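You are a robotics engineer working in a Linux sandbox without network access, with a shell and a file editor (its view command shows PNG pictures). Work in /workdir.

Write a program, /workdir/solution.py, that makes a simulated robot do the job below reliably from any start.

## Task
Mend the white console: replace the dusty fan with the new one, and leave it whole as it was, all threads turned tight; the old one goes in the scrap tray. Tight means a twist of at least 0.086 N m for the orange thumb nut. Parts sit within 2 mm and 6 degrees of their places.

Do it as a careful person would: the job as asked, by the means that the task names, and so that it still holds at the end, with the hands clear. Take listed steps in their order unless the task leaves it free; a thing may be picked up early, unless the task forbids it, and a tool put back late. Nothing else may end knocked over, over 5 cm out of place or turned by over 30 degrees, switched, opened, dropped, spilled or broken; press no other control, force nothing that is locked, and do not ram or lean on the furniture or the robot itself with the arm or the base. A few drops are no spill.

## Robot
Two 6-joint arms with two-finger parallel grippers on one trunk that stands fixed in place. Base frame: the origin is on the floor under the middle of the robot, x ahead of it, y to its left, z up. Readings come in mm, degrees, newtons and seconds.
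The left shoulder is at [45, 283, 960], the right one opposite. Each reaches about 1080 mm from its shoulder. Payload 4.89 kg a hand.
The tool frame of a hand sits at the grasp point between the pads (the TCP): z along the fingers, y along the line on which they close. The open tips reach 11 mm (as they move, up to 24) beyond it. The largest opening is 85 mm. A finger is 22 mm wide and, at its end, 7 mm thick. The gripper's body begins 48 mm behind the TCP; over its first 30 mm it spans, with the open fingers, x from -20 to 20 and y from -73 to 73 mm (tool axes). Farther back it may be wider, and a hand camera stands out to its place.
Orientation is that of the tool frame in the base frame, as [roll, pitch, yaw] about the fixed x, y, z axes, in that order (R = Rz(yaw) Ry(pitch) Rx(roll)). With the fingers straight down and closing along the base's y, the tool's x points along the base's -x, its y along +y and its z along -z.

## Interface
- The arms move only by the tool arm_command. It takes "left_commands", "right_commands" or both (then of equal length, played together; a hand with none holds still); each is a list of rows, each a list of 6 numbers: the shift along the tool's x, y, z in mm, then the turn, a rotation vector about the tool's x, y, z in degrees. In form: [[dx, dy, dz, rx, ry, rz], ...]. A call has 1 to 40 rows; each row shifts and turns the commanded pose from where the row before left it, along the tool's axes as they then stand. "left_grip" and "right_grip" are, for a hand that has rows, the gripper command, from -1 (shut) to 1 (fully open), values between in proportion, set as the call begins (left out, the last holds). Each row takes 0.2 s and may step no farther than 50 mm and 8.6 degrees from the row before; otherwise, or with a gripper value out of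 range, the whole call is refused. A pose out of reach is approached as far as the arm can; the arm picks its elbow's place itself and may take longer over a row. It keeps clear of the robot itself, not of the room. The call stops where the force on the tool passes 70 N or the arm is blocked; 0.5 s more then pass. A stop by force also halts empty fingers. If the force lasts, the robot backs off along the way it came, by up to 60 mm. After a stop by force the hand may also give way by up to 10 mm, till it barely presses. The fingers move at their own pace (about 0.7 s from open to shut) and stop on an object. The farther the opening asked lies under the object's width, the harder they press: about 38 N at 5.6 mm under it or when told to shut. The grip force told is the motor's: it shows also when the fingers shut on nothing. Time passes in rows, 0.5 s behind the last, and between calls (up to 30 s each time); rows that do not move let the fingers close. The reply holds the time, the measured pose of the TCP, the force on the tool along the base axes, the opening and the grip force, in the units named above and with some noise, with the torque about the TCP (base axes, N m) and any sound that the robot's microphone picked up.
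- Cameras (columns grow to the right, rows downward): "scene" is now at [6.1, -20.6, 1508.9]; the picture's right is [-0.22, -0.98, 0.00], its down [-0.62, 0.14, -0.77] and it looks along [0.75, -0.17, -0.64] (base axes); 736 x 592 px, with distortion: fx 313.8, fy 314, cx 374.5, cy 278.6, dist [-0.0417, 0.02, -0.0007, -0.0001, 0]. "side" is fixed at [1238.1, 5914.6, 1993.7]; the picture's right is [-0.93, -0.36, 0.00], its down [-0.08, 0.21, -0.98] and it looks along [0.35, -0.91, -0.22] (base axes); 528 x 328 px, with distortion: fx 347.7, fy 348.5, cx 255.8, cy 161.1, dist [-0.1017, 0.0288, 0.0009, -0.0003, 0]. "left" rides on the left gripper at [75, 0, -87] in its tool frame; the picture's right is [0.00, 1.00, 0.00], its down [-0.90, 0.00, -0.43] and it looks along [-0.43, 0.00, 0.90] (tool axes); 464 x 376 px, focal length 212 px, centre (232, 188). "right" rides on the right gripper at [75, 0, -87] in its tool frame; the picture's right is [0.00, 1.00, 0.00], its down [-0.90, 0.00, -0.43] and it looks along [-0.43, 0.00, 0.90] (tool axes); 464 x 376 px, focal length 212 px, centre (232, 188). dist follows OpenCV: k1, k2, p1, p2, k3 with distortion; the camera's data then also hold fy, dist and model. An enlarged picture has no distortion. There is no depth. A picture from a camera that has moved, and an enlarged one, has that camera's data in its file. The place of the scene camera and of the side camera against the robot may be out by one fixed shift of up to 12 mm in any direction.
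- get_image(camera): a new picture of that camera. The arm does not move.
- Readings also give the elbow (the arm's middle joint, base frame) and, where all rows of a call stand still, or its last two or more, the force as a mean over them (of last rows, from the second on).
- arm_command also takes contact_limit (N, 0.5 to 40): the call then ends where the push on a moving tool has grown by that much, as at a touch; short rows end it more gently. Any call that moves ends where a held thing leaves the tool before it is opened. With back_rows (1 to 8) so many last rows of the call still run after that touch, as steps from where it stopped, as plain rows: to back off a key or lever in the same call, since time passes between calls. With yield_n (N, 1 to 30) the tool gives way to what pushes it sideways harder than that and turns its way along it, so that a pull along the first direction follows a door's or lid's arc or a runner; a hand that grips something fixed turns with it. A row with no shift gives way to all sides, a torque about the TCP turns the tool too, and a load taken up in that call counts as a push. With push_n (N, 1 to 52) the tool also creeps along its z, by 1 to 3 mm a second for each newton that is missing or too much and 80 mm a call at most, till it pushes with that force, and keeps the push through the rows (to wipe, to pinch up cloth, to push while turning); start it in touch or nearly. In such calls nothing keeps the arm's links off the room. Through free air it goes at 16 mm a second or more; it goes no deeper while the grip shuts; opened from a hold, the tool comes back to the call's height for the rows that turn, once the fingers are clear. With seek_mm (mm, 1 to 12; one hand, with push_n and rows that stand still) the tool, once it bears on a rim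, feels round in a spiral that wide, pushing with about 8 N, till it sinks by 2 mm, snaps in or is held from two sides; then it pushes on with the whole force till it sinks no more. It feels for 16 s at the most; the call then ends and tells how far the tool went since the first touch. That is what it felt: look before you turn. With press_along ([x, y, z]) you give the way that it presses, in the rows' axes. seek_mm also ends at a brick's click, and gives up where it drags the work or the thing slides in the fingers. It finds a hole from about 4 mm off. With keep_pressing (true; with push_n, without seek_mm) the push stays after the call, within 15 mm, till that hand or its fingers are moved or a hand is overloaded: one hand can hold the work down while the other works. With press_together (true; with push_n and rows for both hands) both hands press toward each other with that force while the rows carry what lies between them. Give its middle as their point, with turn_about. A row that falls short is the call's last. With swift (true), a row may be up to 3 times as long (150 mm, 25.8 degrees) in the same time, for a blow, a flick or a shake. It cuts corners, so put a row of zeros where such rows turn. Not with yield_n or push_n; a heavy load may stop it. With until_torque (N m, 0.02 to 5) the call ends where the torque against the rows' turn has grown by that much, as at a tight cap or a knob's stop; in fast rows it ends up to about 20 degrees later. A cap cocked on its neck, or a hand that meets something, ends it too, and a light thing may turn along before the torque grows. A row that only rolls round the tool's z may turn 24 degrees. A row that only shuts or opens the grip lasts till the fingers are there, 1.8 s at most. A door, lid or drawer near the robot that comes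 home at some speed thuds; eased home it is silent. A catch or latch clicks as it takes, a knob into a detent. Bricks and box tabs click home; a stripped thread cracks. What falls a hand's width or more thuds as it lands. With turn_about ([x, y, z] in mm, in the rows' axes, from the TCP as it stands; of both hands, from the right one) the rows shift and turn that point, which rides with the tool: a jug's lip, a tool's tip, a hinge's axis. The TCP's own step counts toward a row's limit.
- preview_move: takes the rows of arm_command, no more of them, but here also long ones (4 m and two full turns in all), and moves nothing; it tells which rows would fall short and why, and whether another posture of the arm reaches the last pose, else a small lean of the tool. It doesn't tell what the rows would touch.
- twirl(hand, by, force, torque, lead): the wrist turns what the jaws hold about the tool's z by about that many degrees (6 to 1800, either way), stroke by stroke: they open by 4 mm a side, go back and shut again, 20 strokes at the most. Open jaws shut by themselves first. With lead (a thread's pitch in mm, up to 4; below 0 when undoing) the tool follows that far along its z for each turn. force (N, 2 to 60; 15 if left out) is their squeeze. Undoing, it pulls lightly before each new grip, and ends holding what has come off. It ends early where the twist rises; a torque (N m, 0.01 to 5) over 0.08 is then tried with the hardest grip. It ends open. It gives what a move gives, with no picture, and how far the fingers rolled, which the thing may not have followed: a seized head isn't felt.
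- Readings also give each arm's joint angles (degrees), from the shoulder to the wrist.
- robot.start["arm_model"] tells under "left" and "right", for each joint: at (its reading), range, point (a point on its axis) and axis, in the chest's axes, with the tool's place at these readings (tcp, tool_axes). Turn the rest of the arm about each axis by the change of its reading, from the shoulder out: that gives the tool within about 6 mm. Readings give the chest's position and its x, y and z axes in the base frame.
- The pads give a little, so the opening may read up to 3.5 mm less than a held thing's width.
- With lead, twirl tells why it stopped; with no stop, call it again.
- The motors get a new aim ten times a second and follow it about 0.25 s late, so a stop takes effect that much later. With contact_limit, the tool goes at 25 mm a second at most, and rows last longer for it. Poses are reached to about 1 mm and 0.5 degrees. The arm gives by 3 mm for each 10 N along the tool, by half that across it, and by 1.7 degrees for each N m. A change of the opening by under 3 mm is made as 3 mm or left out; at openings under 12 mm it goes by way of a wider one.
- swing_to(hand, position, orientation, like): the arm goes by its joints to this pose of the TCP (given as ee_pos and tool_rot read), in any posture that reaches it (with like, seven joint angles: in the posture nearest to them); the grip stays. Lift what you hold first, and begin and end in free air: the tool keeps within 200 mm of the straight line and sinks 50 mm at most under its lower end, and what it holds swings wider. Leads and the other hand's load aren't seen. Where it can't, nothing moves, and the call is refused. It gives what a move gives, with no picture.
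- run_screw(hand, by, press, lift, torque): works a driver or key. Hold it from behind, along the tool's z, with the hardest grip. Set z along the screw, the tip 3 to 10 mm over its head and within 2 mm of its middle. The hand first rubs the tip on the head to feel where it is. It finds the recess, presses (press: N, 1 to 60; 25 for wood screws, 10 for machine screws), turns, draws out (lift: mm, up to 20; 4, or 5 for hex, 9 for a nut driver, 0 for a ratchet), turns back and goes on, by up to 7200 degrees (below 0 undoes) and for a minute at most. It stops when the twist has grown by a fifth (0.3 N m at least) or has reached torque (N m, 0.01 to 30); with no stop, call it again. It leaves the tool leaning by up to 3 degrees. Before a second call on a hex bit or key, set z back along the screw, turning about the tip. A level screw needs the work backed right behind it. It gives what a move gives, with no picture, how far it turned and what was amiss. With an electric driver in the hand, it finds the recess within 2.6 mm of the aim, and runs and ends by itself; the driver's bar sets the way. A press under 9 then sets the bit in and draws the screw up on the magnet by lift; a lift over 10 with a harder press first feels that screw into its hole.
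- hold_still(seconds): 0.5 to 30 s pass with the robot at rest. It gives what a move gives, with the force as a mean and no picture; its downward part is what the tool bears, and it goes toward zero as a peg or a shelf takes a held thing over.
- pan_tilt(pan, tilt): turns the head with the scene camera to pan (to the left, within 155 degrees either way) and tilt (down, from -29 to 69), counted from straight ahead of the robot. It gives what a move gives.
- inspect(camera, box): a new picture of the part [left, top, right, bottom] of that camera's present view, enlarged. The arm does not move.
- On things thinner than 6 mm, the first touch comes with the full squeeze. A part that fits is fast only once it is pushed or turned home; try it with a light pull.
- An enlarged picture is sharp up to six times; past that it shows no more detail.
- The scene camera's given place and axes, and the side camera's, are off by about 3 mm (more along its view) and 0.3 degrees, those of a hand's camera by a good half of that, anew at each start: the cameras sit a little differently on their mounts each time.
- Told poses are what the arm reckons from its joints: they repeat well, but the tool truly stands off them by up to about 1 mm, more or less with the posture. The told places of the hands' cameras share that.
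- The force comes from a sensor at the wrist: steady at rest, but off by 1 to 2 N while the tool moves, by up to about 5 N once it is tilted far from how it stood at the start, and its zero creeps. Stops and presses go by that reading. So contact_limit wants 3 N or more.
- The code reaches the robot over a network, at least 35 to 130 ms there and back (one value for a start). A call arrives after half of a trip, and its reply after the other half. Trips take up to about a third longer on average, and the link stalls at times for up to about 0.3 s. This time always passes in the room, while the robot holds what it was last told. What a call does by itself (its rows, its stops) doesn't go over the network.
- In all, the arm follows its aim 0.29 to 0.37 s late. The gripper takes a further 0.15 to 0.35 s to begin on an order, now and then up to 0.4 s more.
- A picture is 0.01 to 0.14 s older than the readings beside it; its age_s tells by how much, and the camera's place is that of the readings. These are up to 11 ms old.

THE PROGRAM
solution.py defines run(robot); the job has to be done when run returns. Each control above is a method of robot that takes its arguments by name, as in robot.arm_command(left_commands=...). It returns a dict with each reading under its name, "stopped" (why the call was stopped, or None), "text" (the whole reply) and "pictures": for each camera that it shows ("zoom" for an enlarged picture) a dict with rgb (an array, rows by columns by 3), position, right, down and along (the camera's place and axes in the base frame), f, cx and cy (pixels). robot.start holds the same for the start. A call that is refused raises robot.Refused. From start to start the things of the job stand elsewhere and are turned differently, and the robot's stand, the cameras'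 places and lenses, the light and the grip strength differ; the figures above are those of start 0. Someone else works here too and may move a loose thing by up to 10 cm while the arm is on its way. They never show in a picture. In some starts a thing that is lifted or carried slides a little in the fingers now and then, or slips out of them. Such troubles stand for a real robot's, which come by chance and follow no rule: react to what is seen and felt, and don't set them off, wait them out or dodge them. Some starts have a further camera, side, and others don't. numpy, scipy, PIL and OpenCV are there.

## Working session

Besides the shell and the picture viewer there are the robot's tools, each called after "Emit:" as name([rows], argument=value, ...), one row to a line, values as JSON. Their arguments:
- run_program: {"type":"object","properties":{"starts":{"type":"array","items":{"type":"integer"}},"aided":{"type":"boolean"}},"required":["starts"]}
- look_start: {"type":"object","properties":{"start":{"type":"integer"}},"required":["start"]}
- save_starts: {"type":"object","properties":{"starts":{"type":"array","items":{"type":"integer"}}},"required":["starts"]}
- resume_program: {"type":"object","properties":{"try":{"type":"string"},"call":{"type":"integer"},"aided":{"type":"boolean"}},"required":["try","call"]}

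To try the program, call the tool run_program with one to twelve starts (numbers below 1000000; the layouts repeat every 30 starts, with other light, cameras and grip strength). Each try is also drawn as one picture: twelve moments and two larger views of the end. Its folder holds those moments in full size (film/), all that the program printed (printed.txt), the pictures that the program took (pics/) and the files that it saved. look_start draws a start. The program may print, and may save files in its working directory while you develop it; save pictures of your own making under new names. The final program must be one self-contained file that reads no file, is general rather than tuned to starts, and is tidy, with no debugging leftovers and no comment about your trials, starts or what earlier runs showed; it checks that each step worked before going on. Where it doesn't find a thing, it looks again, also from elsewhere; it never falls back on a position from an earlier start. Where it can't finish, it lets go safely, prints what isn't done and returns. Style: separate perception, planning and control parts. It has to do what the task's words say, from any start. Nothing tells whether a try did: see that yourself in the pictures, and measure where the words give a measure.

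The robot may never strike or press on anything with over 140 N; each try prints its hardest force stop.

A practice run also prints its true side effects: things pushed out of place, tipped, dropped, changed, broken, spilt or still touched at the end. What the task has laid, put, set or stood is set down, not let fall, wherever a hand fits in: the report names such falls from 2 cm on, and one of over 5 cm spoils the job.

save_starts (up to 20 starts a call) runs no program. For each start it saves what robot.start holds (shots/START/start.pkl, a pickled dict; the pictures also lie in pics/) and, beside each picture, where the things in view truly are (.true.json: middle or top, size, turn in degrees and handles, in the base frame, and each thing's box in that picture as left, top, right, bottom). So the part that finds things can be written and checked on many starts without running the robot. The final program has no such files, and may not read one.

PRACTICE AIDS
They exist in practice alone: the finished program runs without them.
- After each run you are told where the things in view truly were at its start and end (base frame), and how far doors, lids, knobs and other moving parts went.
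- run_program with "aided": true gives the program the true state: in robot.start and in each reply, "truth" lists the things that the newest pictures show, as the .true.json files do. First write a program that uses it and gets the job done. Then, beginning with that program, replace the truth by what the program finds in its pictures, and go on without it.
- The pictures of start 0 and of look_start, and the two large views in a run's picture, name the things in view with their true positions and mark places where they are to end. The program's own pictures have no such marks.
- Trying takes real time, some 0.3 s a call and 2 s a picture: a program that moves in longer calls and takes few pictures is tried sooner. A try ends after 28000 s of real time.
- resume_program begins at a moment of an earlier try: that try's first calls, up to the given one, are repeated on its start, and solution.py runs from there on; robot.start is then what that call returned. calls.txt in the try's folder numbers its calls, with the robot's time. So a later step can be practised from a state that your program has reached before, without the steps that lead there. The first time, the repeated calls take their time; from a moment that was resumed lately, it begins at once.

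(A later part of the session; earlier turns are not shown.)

```bash
cd /workdir && cat src/10_shapes.py src/20_vision.py
```

```text
# ======================================================================================================
# Perception: what the things look like
# ======================================================================================================
# A shape is a set of points on a thing's edges, one row each: position (3), the normal in the plane of
# the edge (3), a sign (1 if the normal points to the brighter side, -1 to the darker, 0 if unknown) and
# a side (1 if the edge shows only where its normal points toward the camera, -1 only away from it).

def edge(start, end, z, sign=0, spacing=3.0):
    """A straight edge. Its normal points to the right of the way from start to end."""
    start, end = np.array(start, float), np.array(end, float)
    length = np.linalg.norm(end - start)
    count = max(1, round(length / spacing))
    way = (end - start) / length
    xy = start + np.outer((np.arange(count) + 0.5) / count * length, way)
    return np.c_[xy, np.tile([z, way[1], -way[0], 0.0, sign, 0], (count, 1))]


def box(centre, half, z, sign=0, spacing=3.0, corner=0.0):
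    """The four sides of a rectangle, less its corners, with the normals outward."""
    (x, y), (a, b) = centre, half
    c, d = a - corner, b - corner
    return np.vstack([edge((x - c, y - b), (x + c, y - b), z, sign, spacing),
                      edge((x + a, y - d), (x + a, y + d), z, sign, spacing),
                      edge((x + c, y + b), (x - c, y + b), z, sign, spacing),
                      edge((x - a, y + d), (x - a, y - d), z, sign, spacing)])


def circle(centre, radius, z, sign=0, count=24):
    angle = (np.arange(count) + 0.5) * 2 * np.pi / count
    normal = np.c_[np.cos(angle), np.sin(angle)]
    return np.c_[centre + radius * normal, np.full(count, z), normal, np.tile([0, sign, 0], (count, 1))]


def spun(shape, *angles):
    """Copies of a shape, turned about its z."""
    turns = [pose(yaw=angle) for angle in angles]
    return np.vstack([np.c_[carry(t, shape[:, :3]), carry(t, shape[:, 3:6]), shape[:, 6:]] for t in turns])


def lifted(shape, height):
    return shape + [0, 0, height, 0, 0, 0, 0, 0]


def near_side(shape):
    return shape + [0, 0, 0, 0, 0, 0, 0, 1]


def far_side(shape):
    return shape - [0, 0, 0, 0, 0, 0, 0, 1]


@dataclass(eq=False)
class Kind:
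    """A sort of thing. Its frame sits in the middle of its underside."""
    shape: np.ndarray
    half: tuple             # half of its length and of its width
    face: float             # the height of the face that holds most of the shape
    height: float
    period: float           # it looks the same after a turn by this much
    grain: float = 1.0      # the size of a pixel in a search for it
    channel: tuple = (0.3, 0.5, 0.2)    # the mix of red, green and blue to which the signs apply
    grip_width: float = 0.0
    grip_floor: float = 0.0             # the height down to which the finger tips may reach
    good: float = 0.7                   # the least quality of a true fit

    @property
    def radius(self):
        return float(np.hypot(*self.half))

    @property
    def body(self):
        """A box round the thing, with its low and its high corner."""
        return np.array([[(-self.half[0], -self.half[1], 0), (*self.half, self.face)]], float)

    @property
    def corners(self):
        return np.array(list(product(*zip(*self.body[0]))))

    def surround(self, place, margin):
        """The corners of a box that is a margin wider than the thing at this place."""
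        return carry(place, self.corners + margin * np.sign(self.corners * [1, 1, 0]))


STUD_PITCH = 25.0           # the studs stand this far from the middle along both of the console's axes
MESH_PITCH = 2.2            # of the dust filter's wires
QUARTERS = (0, 90, 180, 270)

CONSOLE_VENTS = spun(np.vstack([box((80 + 6 * i, 0), (1.0, 70), 0, 1, 10, 0.5) for i in range(6)]), 0, 180)
HATCH_VENTS = spun(np.vstack([box((0, 18 + 6 * i), (52, 1.2), 6, 1, 8, 0.7) for i in range(7)]), 0, 180)
HATCH_SHAPE = np.vstack([HATCH_VENTS, far_side(box((0, 0), (29.6, 6.7), 17, 1, 3, 3)),
                         near_side(box((0, 0), (30, 7), 6.5, 1, 3, 3))])
FILTER_SHAPE = np.vstack([box((0, 0), (53.5, 53.5), 6, 1, 5, 2), box((0, 0), (22, 6), 14, -1, 2, 1),
                          far_side(box((0, 0), (59.5, 59.5), 6, 0, 8, 2)),
                          near_side(box((0, 0), (59.5, 59.5), 0, 0, 8, 2))])
FAN_SHAPE = np.vstack([box((0, 0), (30, 30), 15, 0, 2.5, 5), circle((0, 0), 27.25, 15, 0, 48),
                       spun(circle((25, 25), 2.5, 15, 1, 10), *QUARTERS), circle((0, 0), 8.5, 14, 0, 24),
                       near_side(box((0, 0), (30, 30), 0, 0, 2.5, 5))])
GUARD_SHAPE = np.vstack([spun(np.vstack([box((25, 25), (6, 6), 2, 0, 1.5, 3), circle((25, 25), 2.5, 2, 0, 10)]),
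                              *QUARTERS),
                         spun(np.vstack([edge((12, 1.5), (27, 1.5), 2, 0, 2), edge((12, -1.5), (27, -1.5), 2, 0, 2)]),
                              45, 135, 225, 315),
                         *[circle((0, 0), r + side, 1.85, 0, 20) for r in (15, 21, 27) for side in (-0.6, 0.4)],
                         circle((0, 0), 9, 9.5, 0, 32)])
NUT_SHAPE = np.vstack([circle((0, 0), 8.0, 10, -1, 48), circle((0, 0), 2.2, 10, 1, 16),
                       near_side(circle((0, 0), 7.9, 1.8, -1, 48))])
TRAY_SHAPE = box((0, 0), (57.5, 52.5), 25, -1, 4, 10)

HATCH = Kind(HATCH_SHAPE, (65, 65), 6, 18, 180, grip_width=14, grip_floor=6)
FILTER = Kind(FILTER_SHAPE, (59.5, 59.5), 6, 14, 180, grip_width=12, grip_floor=6)
GUARD = Kind(GUARD_SHAPE, (31, 31), 2, 10, 90, grain=0.6, grip_width=18, grip_floor=2.5, good=0.55)
FAN = Kind(FAN_SHAPE, (30, 30), 15, 15, 90, grain=0.8, grip_width=60, grip_floor=3, good=0.55)
NUT = Kind(NUT_SHAPE, (8, 8), 10, 10, 1, grain=0.6, channel=(1.0, -0.4, -0.6), grip_width=16, grip_floor=0.3,
           good=0.55)
TRAY = Kind(TRAY_SHAPE, (57.5, 52.5), 25, 25, 180, grain=1.5)

# The console's frame sits in the middle of its top, with x along its length. Heights count from there.
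CONSOLE = Kind(np.vstack([CONSOLE_VENTS, box((0, 0), (65.5, 65.5), 0, 1, 5, 3)]), (125, 90), 0, 0, 180)
CLOSED_CONSOLE = Kind(np.vstack([CONSOLE_VENTS, lifted(HATCH_SHAPE, -6)]), (125, 90), 0, 12, 180)
HATCH_SEAT, FILTER_SEAT, NUT_SEAT, GUARD_SEAT, FAN_SEAT = -6.0, -18.0, -25.0, -27.0, -42.0
STUD_TOP, BOARD_TOP, BENCH_TOP = -17.0, -68.0, -78.0
TRAY_FLOOR = 4.0
WELL_HALF = 52.0
WELL_EDGES = np.vstack([box((0, 0), (half, half), z)[:, :3] for half, z in ((65.5, 0), (60, -6), (WELL_HALF, -18))])
CONSOLE_BODY = np.array([[(-128, -93, -68), (128, 93, 1)]], float)


def tip_reach(opening):
    """How far the finger tips stand out beyond the TCP."""
    return float(np.interp(opening, [0, 14, 26, 40, 60, 70, 85], [24.2, 24.4, 23.8, 22.2, 18.8, 16.1, 11.0]))


def gripper_boxes(opening):
    """The hand as boxes in the tool frame, each with its low and its high corner."""
    inner, tip = opening / 2, tip_reach(opening)
    finger = [[(-11.5, inner, tip - 39), (11.5, inner + 8, tip)],
              [(-8, inner + 6, tip - 50), (8, inner + 15, tip - 14)],
              [(-14, inner + 5, tip - 55), (14, inner + 26, tip - 31)],
              [(-20, min(inner + 2, 30), -75), (20, min(inner + 40, 73), tip - 42)]]
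    other = [[(low[0], -high[1], low[2]), (high[0], -low[1], high[2])] for low, high in finger]
    return np.array(finger + other + [[(-30, -42, -150), (30, 42, -62)]], float)


# ======================================================================================================
# Perception: pictures and fits
# ======================================================================================================

def camera_pose(picture):
    axes = np.column_stack([picture["right"], picture["down"], picture["along"]])
    return pose(picture["position"], axes=Rotation.from_matrix(axes).as_matrix())


def tint(colours):
    """Colours without their brightness."""
    return colours / (colours.sum(-1, keepdims=True) + 15)


def ray_hits_boxes(eye, points, boxes):
    """Which of the points lie behind one of the boxes, seen from the eye."""
    way = points - eye
    way[np.abs(way) < 1e-9] = 1e-9
    hit = np.zeros(points.shape[:-1], bool)
    for low, high in boxes:
        a, b = (low - eye) / way, (high - eye) / way
        enter, leave = np.minimum(a, b).max(-1), np.maximum(a, b).min(-1)
        hit |= (enter < leave) & (enter < 1) & (leave > 0)
    return hit


class View:
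    """A picture with its camera's pose. For a hand's camera, also where the hand stands in its way."""

    def __init__(self, picture, camera=None, tool=None, opening=85.0, balance=1.0):
        self.rgb = (np.asarray(picture["rgb"]) * balance).astype(np.float32)
        self.camera = camera_pose(picture) if camera is None else camera
        self.focal = np.array([picture["f"], picture.get("fy", picture["f"])], float)
        self.centre = np.array([picture["cx"], picture["cy"]], float) - 0.5
        self.dist = picture.get("dist")
        self.tool, self.opening = tool, opening
        self.screens = []   # further things in the way, as a pose and boxes in it

    def behind(self, *screens):
        """The same view with these things in the way."""
        view = copy(self)
        view.screens = list(screens)
        return view

    def suited_to(self, kind, place):
        """The same view less what would pass for edges of a thing at this place: a mesh, or shades of red."""
        view = copy(self)
        if kind is FILTER:
            size = 2 * int(MESH_PITCH / 2 * self.pixels_per_mm(place[:3, 3])) + 1
            view.rgb = cv2.morphologyEx(self.rgb, cv2.MORPH_OPEN, np.ones((min(size, 15),) * 2))
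        if kind is TRAY:
            view.rgb = 200 * np.clip((tint(self.rgb)[..., [0, 0, 0]] - 0.35) / 0.1, 0, 1)
        return view

    def project(self, points):
        local = carry(inverse(self.camera), points)
        x, y = np.moveaxis(local[..., :2] / np.maximum(local[..., 2:], 1e-3), -1, 0)
        if self.dist is not None:
            k1, k2, p1, p2, k3 = self.dist
            r = np.minimum(x * x + y * y, 4.0)
            gain = 1 + r * (k1 + r * (k2 + r * k3))
            x, y = x * gain + 2 * p1 * x * y + p2 * (r + 2 * x * x), y * gain + p1 * (r + 2 * y * y) + 2 * p2 * x * y
        return np.stack([x, y], -1) * self.focal + self.centre

    def pixels_per_mm(self, point):
        return self.focal[0] / max(carry(inverse(self.camera), point)[2], 1.0)

    def pixels_apart(self, a, b):
        return float(np.linalg.norm(self.project(a[:3, 3]) - self.project(b[:3, 3])))

    def shows(self, points, margin=2):
        pixels = self.project(points)
        seen = ((pixels >= margin) & (pixels <= np.array(self.rgb.shape[1::-1]) - 1 - margin)).all(-1)
        hand = [] if self.tool is None else [(self.tool, gripper_boxes(self.opening))]
        for frame, boxes in hand + self.screens:
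            back = inverse(frame)
            seen &= ~ray_hits_boxes(carry(back, self.camera[:3, 3]), carry(back, points), boxes)
        return seen

    def box_round(self, points):
        """A part of the picture that holds the points, of the picture's own shape and a sixth of its size at least."""
        size = np.array(self.rgb.shape[1::-1])
        pixels = np.clip(self.project(points), 0, size)
        half = size / 2 * np.clip((np.ptp(pixels, axis=0) / size).max(), 1 / 6, 1)
        middle = np.clip((pixels.min(0) + pixels.max(0)) / 2, half, size - half)
        return [int(value) for value in np.r_[middle - half, middle + half]]

    def sample(self, pixels):
        pixels = np.clip(pixels, -1e4, 1e4).astype(np.float32)
        return cv2.remap(self.rgb, pixels[..., 0], pixels[..., 1], cv2.INTER_LINEAR, borderMode=cv2.BORDER_REPLICATE)

    def colours(self, points):
        """The colours of those of the points that are in sight."""
        return self.sample(self.project(points)[None])[0][self.shows(points)]

    def from_above(self, plane, half, grain):
        """The plane as a square picture, rows along its y and columns along its x, and where that is in sight."""
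        steps = np.arange(-round(half / grain), round(half / grain) + 1) * grain
        points = carry(plane, np.stack([*np.meshgrid(steps, steps), np.zeros((len(steps),) * 2)], -1))
        stride = max(1, len(steps) // 100)
        seen = self.shows(points[::stride, ::stride]).astype(np.uint8)
        seen = cv2.erode(cv2.resize(seen, points.shape[:2], interpolation=cv2.INTER_NEAREST), np.ones((3, 3)))
        return self.sample(self.project(points)), seen > 0


def thinned(shape, count):
    return shape[np.unique(np.linspace(0, len(shape) - 1, count).astype(int))]


def edge_likeness(image, seen, kind):
    """How much (up to 1) each pixel looks like an edge, without and with a sign, for normals in 16 directions."""
    image = cv2.GaussianBlur(16 * np.sqrt(image), (0, 0), 0.8)
    dx, dy = cv2.Sobel(image, cv2.CV_32F, 1, 0) / 8, cv2.Sobel(image, cv2.CV_32F, 0, 1) / 8
    channel = np.array(kind.channel, np.float32)
    gx, gy = dx @ channel, dy @ channel
    xx, xy, yy = (dx * dx).mean(-1), (dx * dy).mean(-1), (dy * dy).mean(-1)
    angle = np.arange(16, dtype=np.float32)[:, None, None] * np.pi / 8
    c, s = np.cos(angle), np.sin(angle)
    likeness = np.stack([(c * c * xx + 2 * c * s * xy + s * s * yy) / (xx + yy + 4),
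                         np.maximum((c * gx + s * gy) / np.sqrt(gx * gx + gy * gy + 4), 0)])
    return np.where(seen, likeness * likeness * likeness, np.float32(0.2))


def direction_index(x, y, sign):
    return (np.rint(np.arctan2(y, x) * (8 / np.pi)).astype(int) + 8 * (sign < 0)) % 16


def squareness(eye, positions, normals):
    """1 for faces that are turned well toward the eye, down to 0 for those seen edge-on, which fit any line."""
    rays = eye - positions
    return np.clip(2.8 * (rays * normals).sum(-1) / np.linalg.norm(rays, axis=-1), 0, 1)


def search(view, kind, plane, reach, yaws, count=3):
    """The poses on a plane, within reach of its origin, at which the picture's edges run most like the kind's."""
    shape = thinned(kind.shape[np.abs(kind.shape[:, 2] - kind.face) < 2], 160)
    grain = max(kind.grain, reach / 200)
    rim = int(np.linalg.norm(shape[:, :2], axis=1).max() / grain) + 2
    likeness = edge_likeness(*view.from_above(plane @ pose((0, 0, kind.face)), reach + rim * grain, grain), kind)
    size = likeness.shape[-1] - 2 * rim
    best, best_yaw = np.full((size, size), -1.0, np.float32), np.zeros((size, size))
    for yaw in yaws:
        score = np.zeros((size, size), np.float32)
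        x, y, _, nx, ny, _, sign, _ = spun(shape, yaw).T
        columns, rows = rim + np.rint(np.array([x, y]) / grain).astype(int)
        for signed, index, row, column in zip(np.abs(sign).astype(int), direction_index(nx, ny, sign), rows, columns):
            score += likeness[signed, index, row:row + size, column:column + size]
        best_yaw[score > best] = yaw
        best = np.maximum(best, score)
    found = []
    for _ in range(count):
        row, column = np.unravel_index(best.argmax(), best.shape)
        if best[row, column] < 0:
            break
        x, y = (np.array([column, row]) - (size - 1) / 2) * grain
        found.append(plane @ pose((x, y, 0), best_yaw[row, column]))
        cv2.circle(best, (int(column), int(row)), int(4 / grain), -1.0, -1)
    return found


class TiltedSearch:
    """A search for a thing that may have come to rest at any tilt, round the origin of a level plane.

    Many poses are tried at random and the best ones are improved step by step, at first on smeared edges.
    """

    def __init__(self, view, kind, plane, reach):
        self.kind, self.plane, self.reach, self.grain = kind, plane, reach, 1.5 * kind.grain
        self.shape = thinned(kind.shape[kind.shape[:, 7] <= 0], 48).astype(np.float32)
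        self.eye = carry(inverse(plane), view.camera[:3, 3]).astype(np.float32)
        self.sharp = edge_likeness(*view.from_above(plane, reach + 1.5 * kind.radius, self.grain), kind)
        self.random = np.random.default_rng(0)

    def smeared(self, span):
        kernel = np.ones((2 * round(span / self.grain) + 1,) * 2)
        return np.array([[cv2.GaussianBlur(cv2.dilate(layer, kernel), (3, 3), 0.6) for layer in layers]
                         for layers in self.sharp])

    def scores(self, likeness, positions, axes):
        rows = axes.astype(np.float32).transpose(1, 0, 2)
        x, y, z = rows @ self.shape[:, :3].T + (positions - self.eye).T[..., None].astype(np.float32)
        dx, dy, dz = rows @ np.cross(UP, self.shape[:, 3:6]).T.astype(np.float32)
        last, sign = likeness.shape[-1] - 1, self.shape[:, 6]
        column, row = (np.clip((eye - ray / z * self.eye[2]) / self.grain + last / 2 + 0.5, 0, last).astype(int)
                       for eye, ray in zip(self.eye, (x, y)))
        index = direction_index(y * dz - dy * z, dx * z - x * dz, sign)
        scores = likeness[np.abs(sign).astype(int), index, row, column].mean(-1)
        return scores * squareness(self.eye, positions, axes[..., 2])

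    def best(self, likeness, positions, axes):
        """The score, the position and the axes of the best of the poses."""
        scores = self.scores(likeness, positions, axes)
        return scores.max(), positions[scores.argmax()], axes[scores.argmax()]

    def run(self, floor_at):
        """The likeliest poses. floor_at gives the lowest and the highest level on which the thing may stand."""
        span, size = self.kind.radius / 14, 3000
        lean = self.random.uniform(-50, 50, (size, 3)) * [1, 1, 0]
        axes = (Rotation.from_rotvec(lean, degrees=True)
                * Rotation.from_rotvec(np.outer(self.random.uniform(-np.pi, np.pi, size), UP))).as_matrix()
        depth = -(axes[:, 2] @ self.kind.corners.T).min(1)
        likeness, leads = self.smeared(span), []
        for cell in product(np.arange(-self.reach, self.reach + 1, 2.5 * span), repeat=2):
            low, high = np.array(floor_at(self.plane @ pose((*cell, 0)))) - self.plane[2, 3]
            positions = self.random.uniform((-span, -span, low), (span, span, high), (size, 3)) + (*cell, 0)
            leads.append(self.best(likeness, positions + np.outer(depth, UP), axes))
        for step, kept in zip(span * np.array([0.7, 0.5, 0.35, 0.25, 0.15, 0.1]), (120, 80, 60, 40, 30, 20)):
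            likeness = self.smeared(step)
            shifts = self.random.normal(0, step, (size // 3, 3)) * [1, 1, 2]
            spread = step / self.kind.radius * np.array([3, 3, 1])
            turns = Rotation.from_rotvec(self.random.normal(0, spread, shifts.shape)).as_matrix()
            leads = [self.best(likeness, position + shifts, axes @ turns)
                     for _, position, axes in sorted(leads, key=lambda lead: -lead[0])[:kept]]
        leads.sort(key=lambda lead: -lead[0])
        return [self.plane @ pose(position, axes=axes) for _, position, axes in leads]


def match_edges(view, kind, place, span):
    """For each point of the shape in sight, the nearest strong edge of the picture within span mm across it.

    Gives the points, the edges' pixels, the normals in the picture and weights that are 0 where none is found.
    """
    points, normals = carry(place, kind.shape[:, :3]), kind.shape[:, 3:6] @ place[:3, :3].T
    facing = ((view.camera[:3, 3] - points) * normals).sum(1)
    seen = view.shows(points, margin=4) & (facing * kind.shape[:, 7] >= 0)
    points, normals, signs = points[seen], normals[seen], kind.shape[seen, 6:7]
    if not len(points):
        return kind.shape[seen, :3], np.zeros((0, 2)), np.zeros((0, 2)), np.zeros(0)
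    pixels = view.project(points)
    along = view.project(points + 0.1 * np.cross(place[:3, 2], normals)) - pixels
    along /= np.linalg.norm(along, axis=1, keepdims=True)
    across = along[:, ::-1] * [1, -1]
    across *= np.sign(((view.project(points + 0.1 * normals) - pixels) * across).sum(1, keepdims=True))
    reach = max(span * view.pixels_per_mm(place[:3, 3]), 1.5)
    offsets = np.arange(-np.ceil(2 * reach + 3.6), np.ceil(2 * reach + 3.6) + 1) / 2
    line = pixels[:, None] + offsets[:, None] * across[:, None]
    profile = sum(view.sample(line + side * along[:, None]) for side in (-1.2, 0, 1.2)) / 3
    slope = cv2.GaussianBlur(np.gradient(profile, 0.5, axis=1), (7, 1), 1.2)
    strength = np.where(signs == 0, np.sqrt((slope ** 2).mean(-1)), signs * (slope @ np.array(kind.channel)))
    middle = strength[:, 1:-1]
    peak = (middle >= strength[:, :-2]) & (middle > strength[:, 2:]) & (np.abs(offsets[1:-1]) <= reach)
    merit = np.where(peak, np.sqrt(np.maximum(middle, 0)) * np.exp(-(offsets[1:-1] / reach) ** 2), 0)
    rows, index = np.arange(len(points)), merit.argmax(1) + 1
    before, top, after = (strength[rows, index + k] for k in (-1, 0, 1))
    offset = offsets[index] + 0.25 * (before - after) / np.minimum(before - 2 * top + after, -1e-6)
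    contrast = top / (1.0 + 0.015 * profile[rows, index].mean(-1))
    weights = np.where(merit.max(1) > 0, np.clip(contrast - 0.6, 0, 2) / 2, 0)
    return kind.shape[seen, :3], pixels + np.clip(offset, -reach, reach)[:, None] * across, across, weights


def solve(misfit, state, slack, noise, rounds=3):
    """Robust least squares. misfit gives residuals and weights; slack is how far each unknown may stray from 0.

    Residuals of up to about three times the noise are never left out as strays.
    """
    for _ in range(rounds):
        residual, weights = misfit(state)
        if weights.sum() < 5:
            break
        jacobian = np.column_stack([(misfit(state + 1e-3 * unit)[0] - residual) / 1e-3 for unit in np.eye(len(state))])
        scale = max(1.5 * np.median(np.abs(residual[weights > 0])), noise)
        weights = weights * np.maximum(1 - (residual / (3.5 * scale)) ** 2, 0) ** 2 / (2 * scale) ** 2
        normal = jacobian.T @ (weights[:, None] * jacobian) + np.diag(1 / slack ** 2)
        state = state - np.linalg.solve(normal, jacobian.T @ (weights * residual) + state / slack ** 2)
    return state


def edge_misfit(views, matches, place):
    residuals = [((view.project(carry(place, points)) - pixels) * across).sum(1)
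                 for view, (points, pixels, across, _) in zip(views, matches)]
    return np.concatenate(residuals), np.concatenate([match[3] for match in matches])


@dataclass
class Fit:
    place: np.ndarray
    quality: float      # the share of the points in sight that lie on an edge
    seen: float         # the share of the points that are in sight

    @property
    def merit(self):
        return self.quality * min(1.0, self.seen / 0.25)


LYING = np.array([10, 10, 0.05, 0.05, 0.05, 10])    # the slack of a thing on a known face
UPRIGHT = np.array([10, 10, 5.0, 0.05, 0.05, 10])
FREE = np.array([10, 10, 5.0, 5.0, 5.0, 10])
TILTED = np.array([10, 10, 8.0, 15.0, 15.0, 10])
HELD = np.array([10, 10, 3.0, 0.3, 3.0, 10])        # between the pads it can tilt about its y alone


def fit(views, kind, guess, slack, spans=(2.0, 1.4, 1.0, 0.7, 0.5)):
    """Draws a guessed pose onto the edges in the pictures."""
    state, scale = np.zeros(6), views[0].pixels_per_mm(guess[:3, 3])
    for span in spans:
        matches = [match_edges(view, kind, guess @ twist(state), span) for view in views]
        noise = 0.25 + 0.3 * (span - spans[-1]) * scale
        state = solve(lambda s: edge_misfit(views, matches, guess @ twist(s)), state, slack, noise)
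    place = guess @ twist(state)
    residual, weights = edge_misfit(views, matches, place)
    quality = (np.minimum(2 * weights, 1) * (np.abs(residual) < max(0.7, 0.25 * scale))).sum() / max(len(weights), 1)
    quality *= squareness(views[0].camera[:3, 3], place[:3, 3], place[:3, 2])
    return Fit(place, float(quality), len(weights) / len(views) / len(kind.shape))


def calibrate(views, places, top):
    """The error of the camera's told pose, as a pose in the camera's frame, and the console's true pose.

    The views show the closed console at different turns of the wrist, places are its poses as each view
    has them, and top is the height of its top as felt by the fingers.
    """
    told = [view.camera for view in views]
    console = at_height(levelled(places[0]), top)
    slack = np.array([3, 3, 3, 0.25, 0.25, 0.25, 10, 10, 0.02, 0.1, 0.1, 5])

    def placed(state):
        for view, camera in zip(views, told):
            view.camera = camera @ twist(state[:6])
        return console @ twist(state[6:])

    matches = [match_edges(view, CLOSED_CONSOLE, place, 0.6) for view, place in zip(views, places)]
    state = np.zeros(12)
    for noise in (10.0, 3.0, 1.0, 0.25):
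        state = solve(lambda s: edge_misfit(views, matches, placed(s)), state, slack, noise, rounds=5)
    return twist(state[:6]), placed(state)


def locate(view, kind, guesses, reach, swing, slack, count=3):
    """Fits of a thing that lies within reach and swing of one of the guessed poses, best first."""
    view = view.suited_to(kind, guesses[0])
    step = min(np.degrees(2 * max(kind.grain, reach / 150) / kind.radius), 8.0)
    steps = int(min(swing, kind.period / 2) / step + 0.5)
    fits = [fit([view], kind, start, slack) for guess in guesses
            for start in search(view, kind, guess, reach, np.arange(-steps, steps + 1) * step, count)]
    return sorted(fits, key=lambda f: -f.merit)


def locate_tilted(view, kind, plane, reach, floor_at):
    """Fits of a thing that lies at any tilt within reach of a level plane's origin."""
    view = view.suited_to(kind, plane)
    return [fit([view], kind, start, TILTED, spans=(3.0, 2.0, 1.4, 1.0, 0.7, 0.5))
            for start in TiltedSearch(view, kind, plane, reach).run(floor_at)]


def locate_in_both(views, kind, guesses):
    """Fits of a thing near one of the guessed poses on which two pictures from different places agree."""
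    swing, slack = (0, LYING) if kind is NUT else (10, TILTED)
    leads = [found.place for view in views for found in locate(view, kind, guesses, 14, swing, slack, count=2)[:8]]
    views, fits = [view.suited_to(kind, guesses[0]) for view in views], []
    for lead in leads:
        if kind is NUT:     # too small for its size in one picture to tell its height
            lead = fit(views, kind, lead, UPRIGHT).place
        first, last = (fit([view], kind, lead, slack) for view in views)
        gap = np.linalg.norm((first.place - last.place)[:3, 3])
        if gap < 4:
            fits.append(Fit(last.place, (first.merit + last.merit) / 2 - 0.03 * gap, seen=1.0))
    return fits


def locate_held(view, kind, guess):
    """The fit of a thing between the pads, where it may have slid down or tilted since the guess, or None."""
    def strayed(found):
        return np.abs(untwist(inverse(guess) @ found.place)).sum()

    slid = [guess @ twist(np.r_[0, 0, -drop, 0, tilt, 0]) for drop in (0, 3, 6) for tilt in (0, -6, 6)]
    fits = [found for found in locate(view, kind, slid, 10, 6, HELD, count=2)
            if found.merit >= kind.good and abs((inverse(view.tool) @ found.place)[1, 3]) < 1.2]
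    return max(fits, key=lambda found: found.merit - 0.006 * strayed(found), default=None)
```

```bash
cd /workdir && cat src/30_spot.py src/40_plan.py; cat dev/debug.py; ls; ls tries 2>/dev/null | tail -15
```

```text
# ======================================================================================================
# Perception: finding things from afar
# ======================================================================================================

def console_pattern(half, grain, yaw):
    """How bright the closed console and the mat round it are in red, seen from above, and where that holds."""
    steps = np.arange(-round(half / grain), round(half / grain) + 1) * grain
    points = carry(pose(yaw=-yaw), np.stack([*np.meshgrid(steps, steps), np.zeros((len(steps),) * 2)], -1))
    u, v = np.abs(points[..., 0]), np.abs(points[..., 1])
    pattern = np.select([(u < 32) & (v < 8), (u < 52) & (v > 15) & (v < 57), (u > 77) & (u < 113) & (v < 70),
                         (u < 125) & (v < 90)], [0.2, 0.65, 0.7, 1.0], 0.55)
    return cv2.GaussianBlur(pattern.astype(np.float32), (0, 0), 0.8), ((u < 135) & (v < 100)).astype(np.float32)


def spot_console(view, plane, reach, grain=4.0):
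    """How much (up to 1) the likeliest place within reach of a plane's origin looks like the console, and its pose."""
    half = CONSOLE.radius + 15
    image, seen = view.from_above(plane, reach + half, grain)
    red, seen = cv2.GaussianBlur(image[..., 0] / 255, (0, 0), 0.8) * seen, seen.astype(np.float32)
    best = (0.0, plane)
    for yaw in range(0, 180, 3):
        pattern, mask = console_pattern(half, grain, yaw)
        area, a, aa, b, bb, ab = (cv2.matchTemplate(first, second * mask, cv2.TM_CCORR) for first, second in (
            (seen, 1), (red, 1), (red * red, 1), (seen, pattern), (seen, pattern * pattern), (red, pattern)))
        area = np.maximum(area, 1)
        spread = (aa - a * a / area + 1e-3 * area) * (bb - b * b / area + 1e-3 * area)
        score = (ab - a * b / area) / np.sqrt(np.maximum(spread, 1e-6)) * np.minimum(area / mask.sum() / 0.8, 1)
        row, column = np.unravel_index(score.argmax(), score.shape)
        if score[row, column] > best[0]:
            x, y = (np.array([column, row]) - (len(score) - 1) / 2) * grain
            best = (float(score[row, column]), plane @ pose((x, y, 0), yaw))
    return best


def white_balance(view, console):
    """The gains of red, green and blue that make the console's top a light grey."""
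    return 205 / np.percentile(view.colours(carry(console, box((0, 0), (72, 80), 0)[:, :3])), 70, axis=0)


def is_blue(colours):
    return tint(colours)[..., 2] - tint(colours)[..., 0] > 0.12


def is_brown(colours):
    return (tint(colours)[..., 0] - tint(colours)[..., 2] > 0.03) & (tint(colours)[..., 0] < 0.48)


def is_orange(colours):
    red, green, blue = np.moveaxis(tint(colours), -1, 0)
    return (red > 0.44) & (green - blue > 0.1 * (red - blue)) & (green - blue < 0.6 * (red - blue))


def is_red(colours):
    return (tint(colours)[..., 0] > 0.46) & ~is_orange(colours)


def is_grey(colours):
    return np.ptp(tint(colours), axis=-1) < 0.08


@dataclass(eq=False)
class Part:
    """One thing of the job."""
    name: str
    kind: Kind
    colour: object          # a test that the colours at the marks pass
    marks: np.ndarray
    seat: np.ndarray = None     # its pose in the console
    rim: float = 0.0            # the height over the seat at which it meets what guides it
    push: float = 10.0          # the force in N that takes it home
    place: np.ndarray = None    # where it was last seen, laid or held
    seated: bool = False
    dropped: bool = False

    def has_colour(self, view, place):
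        colours = view.colours(carry(place, self.marks[:, :3]))
        return len(colours) > 0 and self.colour(colours).mean() > 0.5

    def best_of(self, view, fits):
        """The first of the fits that is good and has the right colour, or None."""
        return next((f for f in fits if f.merit >= self.kind.good and self.has_colour(view, f.place)), None)


class Ground:
    """A map, in the console's frame, of where the mat and the bench are seen to be bare."""
    HALF, GRAIN = 700.0, 4.0
    FRONT, BACK = -190.0, 120.0     # the bench is used no farther than this from the console's middle line

    def __init__(self):
        steps = np.arange(-self.HALF, self.HALF + 1, self.GRAIN)
        self.xy = np.stack(np.meshgrid(steps, steps), -1)
        self.bare = {level: np.zeros(self.xy.shape[:2], bool) for level in (BOARD_TOP, BENCH_TOP)}

    def plain(self, view, console, level):
        """The colours at a level, and where they are near, in sight and without an edge but a shadow's soft one."""
        image, seen = view.from_above(raised(console, level), self.HALF, self.GRAIN / 2)
        sharp, soft = (cv2.GaussianBlur(16 * np.sqrt(image), (0, 0), blur) for blur in (1.2, 4.0))
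        slopes = [np.hypot(*np.gradient(picture, axis=(0, 1))).max(-1) for picture in (sharp, sharp - soft)]
        near = np.linalg.norm(carry(inverse(console), view.camera[:3, 3])[:2] - self.xy, axis=-1) < 400
        smooth = (seen & ((slopes[0] < 3) | (slopes[1] < 1.8))).astype(np.uint8)
        return (sharp[::2, ::2] / 16) ** 2, cv2.erode(smooth, np.ones((2, 2)))[::2, ::2] * near

    def add(self, view, console):
        view = view.behind(*view.screens, (console, CONSOLE_BODY))
        colours, plain = self.plain(view, console, BOARD_TOP)
        mat = cv2.morphologyEx(plain * is_blue(colours), cv2.MORPH_OPEN, np.ones((5, 5)))
        colours, plain = self.plain(view, console, BENCH_TOP)
        pale = plain * is_grey(colours) * (colours.mean(-1) > 60) * (self.xy[..., 1] < self.BACK)
        _, patches = cv2.connectedComponents(cv2.morphologyEx(pale, cv2.MORPH_OPEN, np.ones((5, 5))))
        beside_mat = np.bincount(patches[cv2.dilate(mat, np.ones((13, 13))) > 0], minlength=patches.max() + 1)
        self.bare[BOARD_TOP] |= mat > 0
        self.bare[BENCH_TOP] |= (patches > 0) & (beside_mat[patches] > 20)


# ======================================================================================================
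# Planning
# ======================================================================================================

DOWN = pose(axes=np.diag([-1.0, 1.0, -1.0]))    # the tool over a frame: fingers down, closing along its y
TRAVEL = 50.0           # the TCP's height over the console's top on its way from place to place
OVERVIEW = 160.0        # the same for pictures of the whole mat
WIDE_OPEN = 85.0
WRIST_STOP = 168.0      # the last joint is used up to this far either way
THREAD_PITCH = 0.7


class Reach:
    """What an arm reaches with the fingers pointing down, more or less."""
    LINKS, WRIST, SIDE_STEP, HAND = 817.0, 100.0, 134.0, 242.0
    NEAREST = 240.0     # any nearer to its foot, the hand would meet the robot

    def __init__(self, start, side):
        self.foot = np.array(start["chest position"]) + np.array(start["arm_model"][side]["point"][0])

    def outward(self, frame):
        way = (frame[:3, 3] - self.foot) * [1, 1, 0]
        return way / np.linalg.norm(way)

    def spare(self, tool):
        """How much farther out the hand could go."""
        wrist = carry(tool, (0, 0, -self.HAND)) - self.foot
        out = max(np.hypot(*wrist[:2]), self.SIDE_STEP)
        bearing = np.arctan2(wrist[1], wrist[0]) + np.sign(self.foot[1]) * np.arcsin(self.SIDE_STEP / out)
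        lean = np.arctan2(tool[:2, 2] @ (np.cos(bearing), np.sin(bearing)), -tool[2, 2])
        level = np.sqrt(max(self.LINKS ** 2 - (wrist[2] - self.WRIST * np.sin(lean)) ** 2, 0))
        return float(np.hypot(level + self.WRIST * np.cos(lean), self.SIDE_STEP) - out)

    def drawn_in(self, tool, spare=8.0):
        """The pose, brought as much nearer as the arm needs, and no nearer than it can come."""
        too_near = self.NEAREST - np.linalg.norm((tool[:3, 3] - self.foot)[:2])
        return pose(self.outward(tool) * max(min(self.spare(tool) - spare, 0), too_near)) @ tool

    def leaned(self, tool, pivot, most=36.0, sideways=1.0):
        """The pose, leaned back about a point by as much as the arm needs, up to a limit.

        With sideways under 1, it leans less about its x, so that both fingers stay about equally far ahead.
        """
        axis = tool[:3, :3] @ (tool[:3, :3].T @ np.cross(self.outward(tool), UP) * [sideways, 1, 0])
        for angle in range(int(most) + 1):
            turn = twist(np.r_[0, 0, 0, axis / np.linalg.norm(axis) * angle])
            leaning = pose(pivot) @ turn @ pose(-pivot) @ tool
            if self.spare(leaning) >= 6:
                break
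        return leaning


def opening_for(kind):
    return kind.grip_width + 11


def grasp_of(kind):
    """The tool's pose in the frame of the thing that it holds."""
    return pose((0, 0, kind.grip_floor + 1 + tip_reach(kind.grip_width))) @ DOWN


def approach_of(kind):
    """Where the tool stands, seen from its grasp, with the finger tips just over the thing."""
    return pose((0, 0, kind.grip_floor - kind.height - 4))


def grasp_in_reach(kind, place, reach):
    """The tool's pose to take a thing, leaned where the arm needs it, and then less deep for the tips' corners."""
    grasp, approach = place @ grasp_of(kind), approach_of(kind)
    tips = carry(grasp, (0, 0, tip_reach(kind.grip_width)))
    grasp = reach.leaned(grasp @ approach, tips, sideways=0.2) @ inverse(approach)
    dip = np.abs(place[:3, 2] @ grasp[:3, :2]) @ (11, opening_for(kind) / 2 + 7)
    return grasp @ pose((0, 0, -dip))


def squared(held):
    """A thing's pose in the tool's frame once the pads have pushed it to their middle and in line with them."""
    turn = Rotation.from_rotvec(np.cross(held[:3, 1], (0, np.sign(held[1, 1]), 0)))
    return pose(held[:3, 3] * [1, 0, 1], axes=turn.as_matrix() @ held[:3, :3])


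def outline(kind, place):
    """Points on the upper edges of a thing."""
    return carry(place, box((0, 0), kind.half, kind.face, spacing=4)[:, :3])


def clearance(tool, opening, points):
    """How near the hand comes to any of the points."""
    local = carry(inverse(tool), points)[:, None]
    boxes = gripper_boxes(opening)
    return float(np.linalg.norm(np.maximum(np.maximum(boxes[:, 0] - local, local - boxes[:, 1]), 0), axis=-1).min())


def best_grasp(kind, place, yaw, obstacles):
    """Of the poses that a lying thing could have, the one to take it by: with room for the hand, with both
    fingers equally high, with the camera on the high side, and near a yaw."""
    def merit(option):
        room = min(clearance(option @ grasp_of(kind), opening_for(kind), obstacles), 8)
        return room - 15 * abs(option[2, 1]) - 4 * option[2, 0] - abs(wrap(yaw_of(option) - yaw)) / 60

    if kind is NUT:
        return max((pose(place[:3, 3], yaw + turn) for turn in (0, 45, -45, 90, -90)), key=merit)
    return max((place @ pose(yaw=turn) for turn in range(0, 360, kind.period)), key=merit)


def parking_spot(ground, console, reach, kind, things, margin):
    """A bare spot near the console with room for a thing and the hand, away from the rest and the bench's edge."""
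    half = max(kind.half[0] + margin, 26)
    points = carry(console, np.dstack([ground.xy, np.zeros(ground.xy.shape[:2])]))
    out = np.linalg.norm((points - reach.foot)[..., :2], axis=-1)
    free = ground.xy[..., 1] > ground.FRONT + 4 * margin
    for other, place in things:
        room = 22 if other is FAN else 8
        free &= (np.abs(carry(inverse(place), points)[..., :2]) > np.add(other.half, room)).any(-1)
    obstacles = np.vstack([outline(other, place) for other, place in things])
    options = []
    for level, bare in ground.bare.items():
        fits = cv2.erode((bare & free).astype(np.uint8), np.ones((2 * round(half / ground.GRAIN) + 1,) * 2)) > 0
        fits &= out > reach.NEAREST + 100
        costs = np.linalg.norm(ground.xy[fits], axis=1) + 0.4 * out[fits] + (200 if level == BENCH_TOP else 0)
        options += [(cost, *xy, level) for cost, xy in zip(costs, ground.xy[fits])]
    for _, *spot in sorted(options):
        tool = console @ pose(spot) @ grasp_of(kind)
        if (reach.spare(at_height(tool, console[2, 3] + TRAVEL)) > 15
                and clearance(tool, opening_for(kind), obstacles) > 12):
            return console @ pose(spot)
    return None


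def parking_plan(ground, console, reach, kinds, things, least_margin):
    """A spot for each of the kinds, as roomy as can be had, or None."""
    for margin in range(16, least_margin - 1, -4):
        taken = list(things)
        for kind in kinds:
            spot = parking_spot(ground, console, reach, kind, taken, margin)
            if spot is None:
                break
            taken.append((kind, spot))
        else:
            return [spot for _, spot in taken[len(things):]]
    return None


def pose_in_tray(tray, held, reach, yaw, obstacles):
    """The tool's pose that lays the held fan on the tray's floor, with most room and least lean."""
    options = []
    for x, y, turn in product((0, -7, 7, -14, 14), (0, -6, 6, -12, 12), QUARTERS):
        place = tray @ pose((x, y, TRAY_FLOOR), turn)
        above = reach.leaned(raised(place @ inverse(held), 30), place[:3, 3] + 30 * UP)
        if reach.spare(above) > 0:
            tool = raised(above, -30)
            room = min(clearance(tool, FAN.grip_width + 6, obstacles), 5)
            options.append((room - tilt_of(tool) / 2 - np.hypot(x, y) / 20 - abs(wrap(yaw_of(place) - yaw)) / 90, tool))
    return max(options, key=lambda option: option[0])[1] if options else None


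def rows_between(start, end, step=48.0):
    """Rows of arm_command that lead straight from one pose to another."""
    shift, turn = end[:3, 3] - start[:3, 3], untwist(inverse(start) @ end)[3:]
    count = int(max(np.linalg.norm(shift) / step, np.linalg.norm(turn) / 8.4)) + 1
    frames = [pose(shift * k / count) @ start @ twist(np.r_[0, 0, 0, turn * k / count]) for k in range(count + 1)]
    return [untwist(inverse(a) @ b) for a, b in zip(frames, frames[1:])]


def roll_rows(angle, advance=0.0, step=24.0):
    """Rows that roll the tool about its z, while it goes on along it."""
    count = max(1, int(np.ceil(abs(angle) / step)))
    return [np.array([0, 0, advance, 0, 0, angle]) / count] * count


def travel_in(angle):
    """How far a nut goes along its thread in a turn by this angle."""
    return THREAD_PITCH * angle / 360




# ---- development only
import pickle as _pk, os as _os, traceback as _tb, time as _time
_log = open("log.txt", "w", buffering=1); _n = [0]; _t = [0]; _calls = [0]
np.set_printoptions(precision=2, suppress=True, linewidth=200)
def _S(T): return '%s y%.2f t%.2f' % (T[:3, 3], yaw_of(T), tilt_of(T))
_J = [None]; _seen = set(); _T = [None]
def _C(T):
    j = _J[0]
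    return _S(T if j is None or j.console is None else inverse(j.console) @ T)
def L(*a): print(*a, file=_log)
class _Robot:
    def __init__(s, r): s.r = r; s.start = r.start; s.Refused = r.Refused
    def __getattr__(s, n):
        f = getattr(s.r, n)
        def call(**k):
            rep = f(**k); _calls[0] += 1
            if 't' in rep: _t[0] = rep['t']
            if 'right_ee_pos' in rep:
                rows = k.get('right_commands', [])
                T = pose(rep['right_ee_pos'], axes=Rotation.from_euler('xyz', rep['right_tool_rot'], degrees=True).as_matrix())
                extra = [l for l in rep['text'].split('\n') if not l.startswith(('t:', 'left_', 'right_', 'chest', 'head pan', 'stopped in row', 'left joints', 'right joints'))]
                L('  #%d t%.0f %s n%d %s' % (_calls[0], rep['t'], '' if n == 'arm_command' else n, len(rows), {a[-6:]: round(b, 2) for a, b in k.items() if not isinstance(b, (list, str))}),
                  _C(T @ DOWN), 'j%.0f' % rep['right_joint angles'][-1], 'F', rep['right_contact_force'], 'Tz', rep['right_ft_torque'][2], 'w', rep['right_width'], rep['right_finger_force'], (rep['stopped'] or '').replace('(right hand): ','').replace('the force on the tool changed by as much as was asked','touch').split('; the commanded')[0][:150], *extra)
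            if rep.get('truth'): _T[0] = rep['truth']
            for x in rep.get('truth') or []:
                if 'centre' in x and any(w in x['name'] for w in ('fan', 'nut', 'guard', 'filter', 'tray', 'white')):
                    key = (x['name'], tuple(x['centre']), x.get('yaw'), x.get('tilt'))
                    if key not in _seen:
                        _seen.add(key); j = _J[0]
                        T = pose((*x['centre'][:2], x['foot_top_z'][0]), x.get('yaw') or 0)
                        L('      TRUE', x['name'], _C(T), 'tilt', x.get('tilt'), {a: b for a, b in x.items() if a not in ('name', 'centre', 'yaw', 'tilt', 'foot_top_z', 'size', 'box')})
            return rep
        return call
_look = Arm.look
def look(self, points=None):
    v = _look(self, points); _n[0] += 1; v.n = _n[0]
    j = _J[0]
    _pk.dump(dict(v.__dict__, rgb=np.clip(v.rgb, 0, 255).astype(np.uint8), console=j.console, truth=_T[0], held=self.held, load=self.load and self.load.name), open('v%03d.pkl' % v.n, 'wb'))
    L('  #%d view %d%s' % (_calls[0], v.n, '' if points is None else ' zoom'))
    return v
Arm.look = look
_locate = locate
_names = {id(globals()[n]): n for n in 'HATCH FILTER GUARD FAN NUT TRAY CONSOLE CLOSED_CONSOLE'.split()}
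def locate(view, kind, guesses, *a, **k):
    t = _time.process_time(); fs = _locate(view, kind, guesses, *a, **k)
    if not fs: L('    fit none'); return fs
    _pk.dump((getattr(view, 'n', 0), _names[id(kind)], guesses, a, k, [(f.place, f.quality, f.seen) for f in fs], view.screens), open('fits.pkl', 'ab'))
    L('    fit v%d %s' % (getattr(view, 'n', 0), _names[id(kind)]), _C(fs[0].place), 'vs guess', untwist(inverse(guesses[0]) @ fs[0].place), 'q', [round(f.merit, 2) for f in fs[:4]], 'seen %.2f' % fs[0].seen, '%.1fs' % (_time.process_time() - t))
    return fs
def _trace(name):
    f = getattr(Job, name)
    def g(self, *a, **k):
        L('%s %s t%.0f #%d' % (name, ' '.join(x.name for x in a if isinstance(x, Part)), _t[0], _calls[0]))
        try: r = f(self, *a, **k)
        except (Mishap, Unfinished) as e:
            L('!!', name, type(e).__name__, e); raise
        if name == 'measure_console': L('   console', _S(self.console), 'cam', untwist(self.arm.camera_error), 'bal', self.arm.balance)
        if name == 'survey': L('   ', [(p.name, _C(s)) for p, s in self.spots.items()], _C(self.tray.place), _C(self.new_fan.place))
        if name in ('measure_held', 'close_on'): L('    held', untwist(grasp_of(self.arm.load.kind) @ self.arm.held))
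        return r
    setattr(Job, name, g)
for _name in 'find_console measure_console survey find take close_on measure_held set_down take_out lay_aside scrap lower_over_seat examine put_in unscrew screw_on tighten check let_go'.split():
    if hasattr(Job, _name): _trace(_name)
_init = Job.__init__
def _i(self, robot): _J[0] = self; _init(self, robot)
Job.__init__ = _i
_steps = Job.steps
_RESUME = None; _EXPERIMENT = None
_PF = ('seat', 'place', 'seated', 'dropped')
def _state(j):
    a = j.arm; ix = lambda p: None if p is None else j.parts.index(p)
    st = j.robot.start
    start = {k: v for k, v in st.items() if k not in ('pictures', 'truth')}
    start['pictures'] = {'right': dict(st['pictures']['right'], rgb=np.zeros(np.shape(st['pictures']['right']['rgb']), np.uint8))}
    return dict(call=_calls[0], start=start, console=j.console, spots={ix(p): s for p, s in j.spots.items()}, parts=[{k: getattr(p, k) for k in _PF} for p in j.parts],
                arm=dict(camera_error=a.camera_error, balance=a.balance, held=a.held), load=ix(a.load))
def _restore(j, s):
    j.console = s['console']; j.spots = {j.parts[i]: v for i, v in s['spots'].items()}
    for p, d in zip(j.parts, s['parts']): p.__dict__.update(d)
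    j.arm.__dict__.update(s['arm']); j.arm.load = None if s['load'] is None else j.parts[s['load']]
def steps(self):
    out = []
    def wrapped(i, f):
        def g(*a):
            if not _os.path.exists('state%02d.pkl' % i):
                _pk.dump(dict(_state(self), step=i), open('state%02d.pkl' % i, 'wb')); L('STEP %d call %d' % (i, _calls[0]))
            return f(*a)
        return g
    out = [(s[0], wrapped(i, s[1]), *s[2:]) for i, s in enumerate(_steps(self))]
    if _RESUME:
        _restore(self, _RESUME); self.arm.note(self.robot.r.start); out = out[_RESUME['step']:_RESUME.get('end')]
    if _EXPERIMENT: return [('experiment', _EXPERIMENT, self)]
    return out
Job.steps = steps
_run = run
def run(robot):
    r = _Robot(robot)
    if _RESUME: r.start = _RESUME['start']; _calls[0] = _RESUME['call']
    try: _run(r)
    except Exception: _tb.print_exc(); _tb.print_exc(file=_log)
    print('time', _t[0], 'calls', _calls[0], 'views', _n[0])
def _true(name, near=None):
    c = [x for x in _T[0] if name in x['name'] and 'centre' in x]
    if not c: return 'unseen'
    near = _J[0].arm.tool if near is None else near
    x = min(c, key=lambda x: np.hypot(*(np.array(x['centre'][:2]) - near[:2, 3])))
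    return '%s tilt %s' % (_C(pose((*x['centre'][:2], x['foot_top_z'][0]), x.get('yaw') or 0)), x.get('tilt'))
_TN = {'hatch': 'fan hatch', 'dust filter': 'dust filter', 'guard': 'fan guard', 'new fan': 'new fan', 'dusty fan': 'dusty fan', 'first nut': 'thumb nut', 'second nut': 'thumb nut', 'scrap tray': 'scrap tray'}
__pycache__
dev
pics
runs
shots
solution.py
src
start0
```

```bash
cd /workdir && ls runs | tail -14; grep -n "Blocked" runs/038_start37/log.txt runs/038_start38/log.txt; n=$(grep -n "Blocked" runs/038_start37/log.txt | head -1 | cut -d: -f1); sed -n "$((n-22)),$((n+8))p" runs/038_start37/log.txt | cut -c1-260
```

```text
037_start28
037_start29
038_start31
038_start32
038_start33
038_start34
038_start35
038_start37
038_start38
038_start42
038_start46
038_start47
038_start48
038_start57
runs/038_start37/log.txt:713:!! put_in Blocked the arm did not get to where it was sent
runs/038_start38/log.txt:696:!! put_in Blocked the arm did not get to where it was sent
  #370 t760  n3 {} [-423.66 -118.3    49.8 ] y0.21 t0.25 j93 F [0.0, -0.3, -1.0] Tz -0.04 w 14.0 37.9 
      TRUE fan hatch [-424.02 -118.02   18.4 ] y-0.19 t0.13 tilt 0 {}
lower_over_seat hatch t760 #370
  #371 t763  n12 {} [ 0.16  1.04 49.93] y0.31 t0.11 j64 F [0.4, -0.2, -0.8] Tz -0.01 w 14.0 37.5 
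      TRUE fan hatch [-0.06  1.46 17.53] y-0.19 t0.13 tilt 0 {}
  #372 view 58
measure_held  t763 #372
    fit v58 HATCH [-0.06  1.1  17.97] y0.49 t0.30 vs guess [-0.51 -0.24 -0.46 -0.2   0.15  0.21] q [0.95, 0.95, 0.94, 0.94] seen 0.57 0.4s
    held [-0.5  -0.24 -0.91 -0.22 -0.03  0.21]
    fit v58 CONSOLE [-0.28  0.21  0.03] y0.02 t0.02 vs guess [-0.28  0.21  0.03 -0.    0.02  0.02] q [1.0, 0.95, 0.95, 0.87] seen 0.50 0.1s
  #373 t765  n2 {} [-0.07  0.07 40.49] y-0.21 t0.46 j65 F [0.4, -0.9, -0.2] Tz -0.01 w 14.0 37.6 
      TRUE fan hatch [-0.49  0.56  8.49] y-0.21 t0.13 tilt 0 {}
  #374 t766  n3 {} [ 0.71  0.28 40.39] y-0.21 t0.38 j65 F [-0.1, 0.1, -0.8] Tz -0.03 w 14.0 37.6 
      TRUE fan hatch [0.22 1.27 8.49] y-0.21 t0.13 tilt 0 {}
  #375 t768  n9 {'_limit': 4.0} [ 0.43  1.   31.89] y-0.21 t0.38 j65 F [0.1, -0.2, -0.4] Tz -0.01 w 14.0 38.0 stopped in row 7 touch
      TRUE fan hatch [-0.48  2.   -0.5 ] y-0.21 t0.13 tilt 0 {}
  #376 t772  n2 {'push_n': 25, 'eek_mm': 3} [ 0.43  0.17 25.89] y-0.11 t0.42 j65 F [-0.1, -0.7, 1.1] Tz -0.01 w 14.0 37.7 stopped in row 2 it sank and bears again, or is held from two sides the right tool went since the first touch: [-0.3, -0.3, -3.5] heard: s
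      TRUE fan hatch [-0.49  0.59 -5.51] y-0.21 t0.13 tilt 0 {}
  #377 t774  n6 {'_limit': 25} [ 0.43  0.17 25.79] y-0.11 t0.42 j65 F [-4.1, -3.0, 23.1] Tz -0.02 w 14.0 37.8 
  #378 t776  n1 {'t_grip': -0.48} [ 0.43  0.17 25.79] y-0.11 t0.42 j65 F [0.2, -0.5, -0.3] Tz 0.0 w 22.0 0.1 
  #379 t777  n2 {} [ 0.36 -0.21 36.69] y-0.11 t0.42 j65 F [0.6, 0.4, 0.1] Tz -0.05 w 22.0 0.1 
  #380 t778  n3 {} [ 0.36 -0.21 36.59] y-0.11 t0.42 j65 F [0.6, 0.3, 0.3] Tz -0.05 w 22.0 0.0 
!! put_in Blocked the arm did not get to where it was sent
put_in hatch t778 #380
take hatch t778 #380
  #381 t780  n2 {} [ 0.36  0.04 50.59] y-0.11 t0.42 j65 F [0.3, -1.0, -0.4] Tz -0.04 w 22.0 0.1 
  #382 t782  n3 {'t_grip': 1.0} [ 0.36  0.04 50.29] y-0.11 t0.07 j65 F [0.5, -0.2, -0.3] Tz -0.02 w 85.2 0.1 
  #383 view 59
    fit v59 CONSOLE [ 0.   -0.09  0.08] y0.00 t0.05 vs guess [ 0.   -0.09  0.08 -0.01 -0.04  0.  ] q [1.0, 0.89, 0.87, 0.81] seen 0.96 0.1s
    fit v59 HATCH [ 0.1   0.03 -5.86] y0.02 t0.26 vs guess [ 0.1   0.03  0.14 -0.02  0.26  0.02] q [1.0, 0.26, 0.23] seen 0.91 0.1s
close_on hatch t782 #383
```

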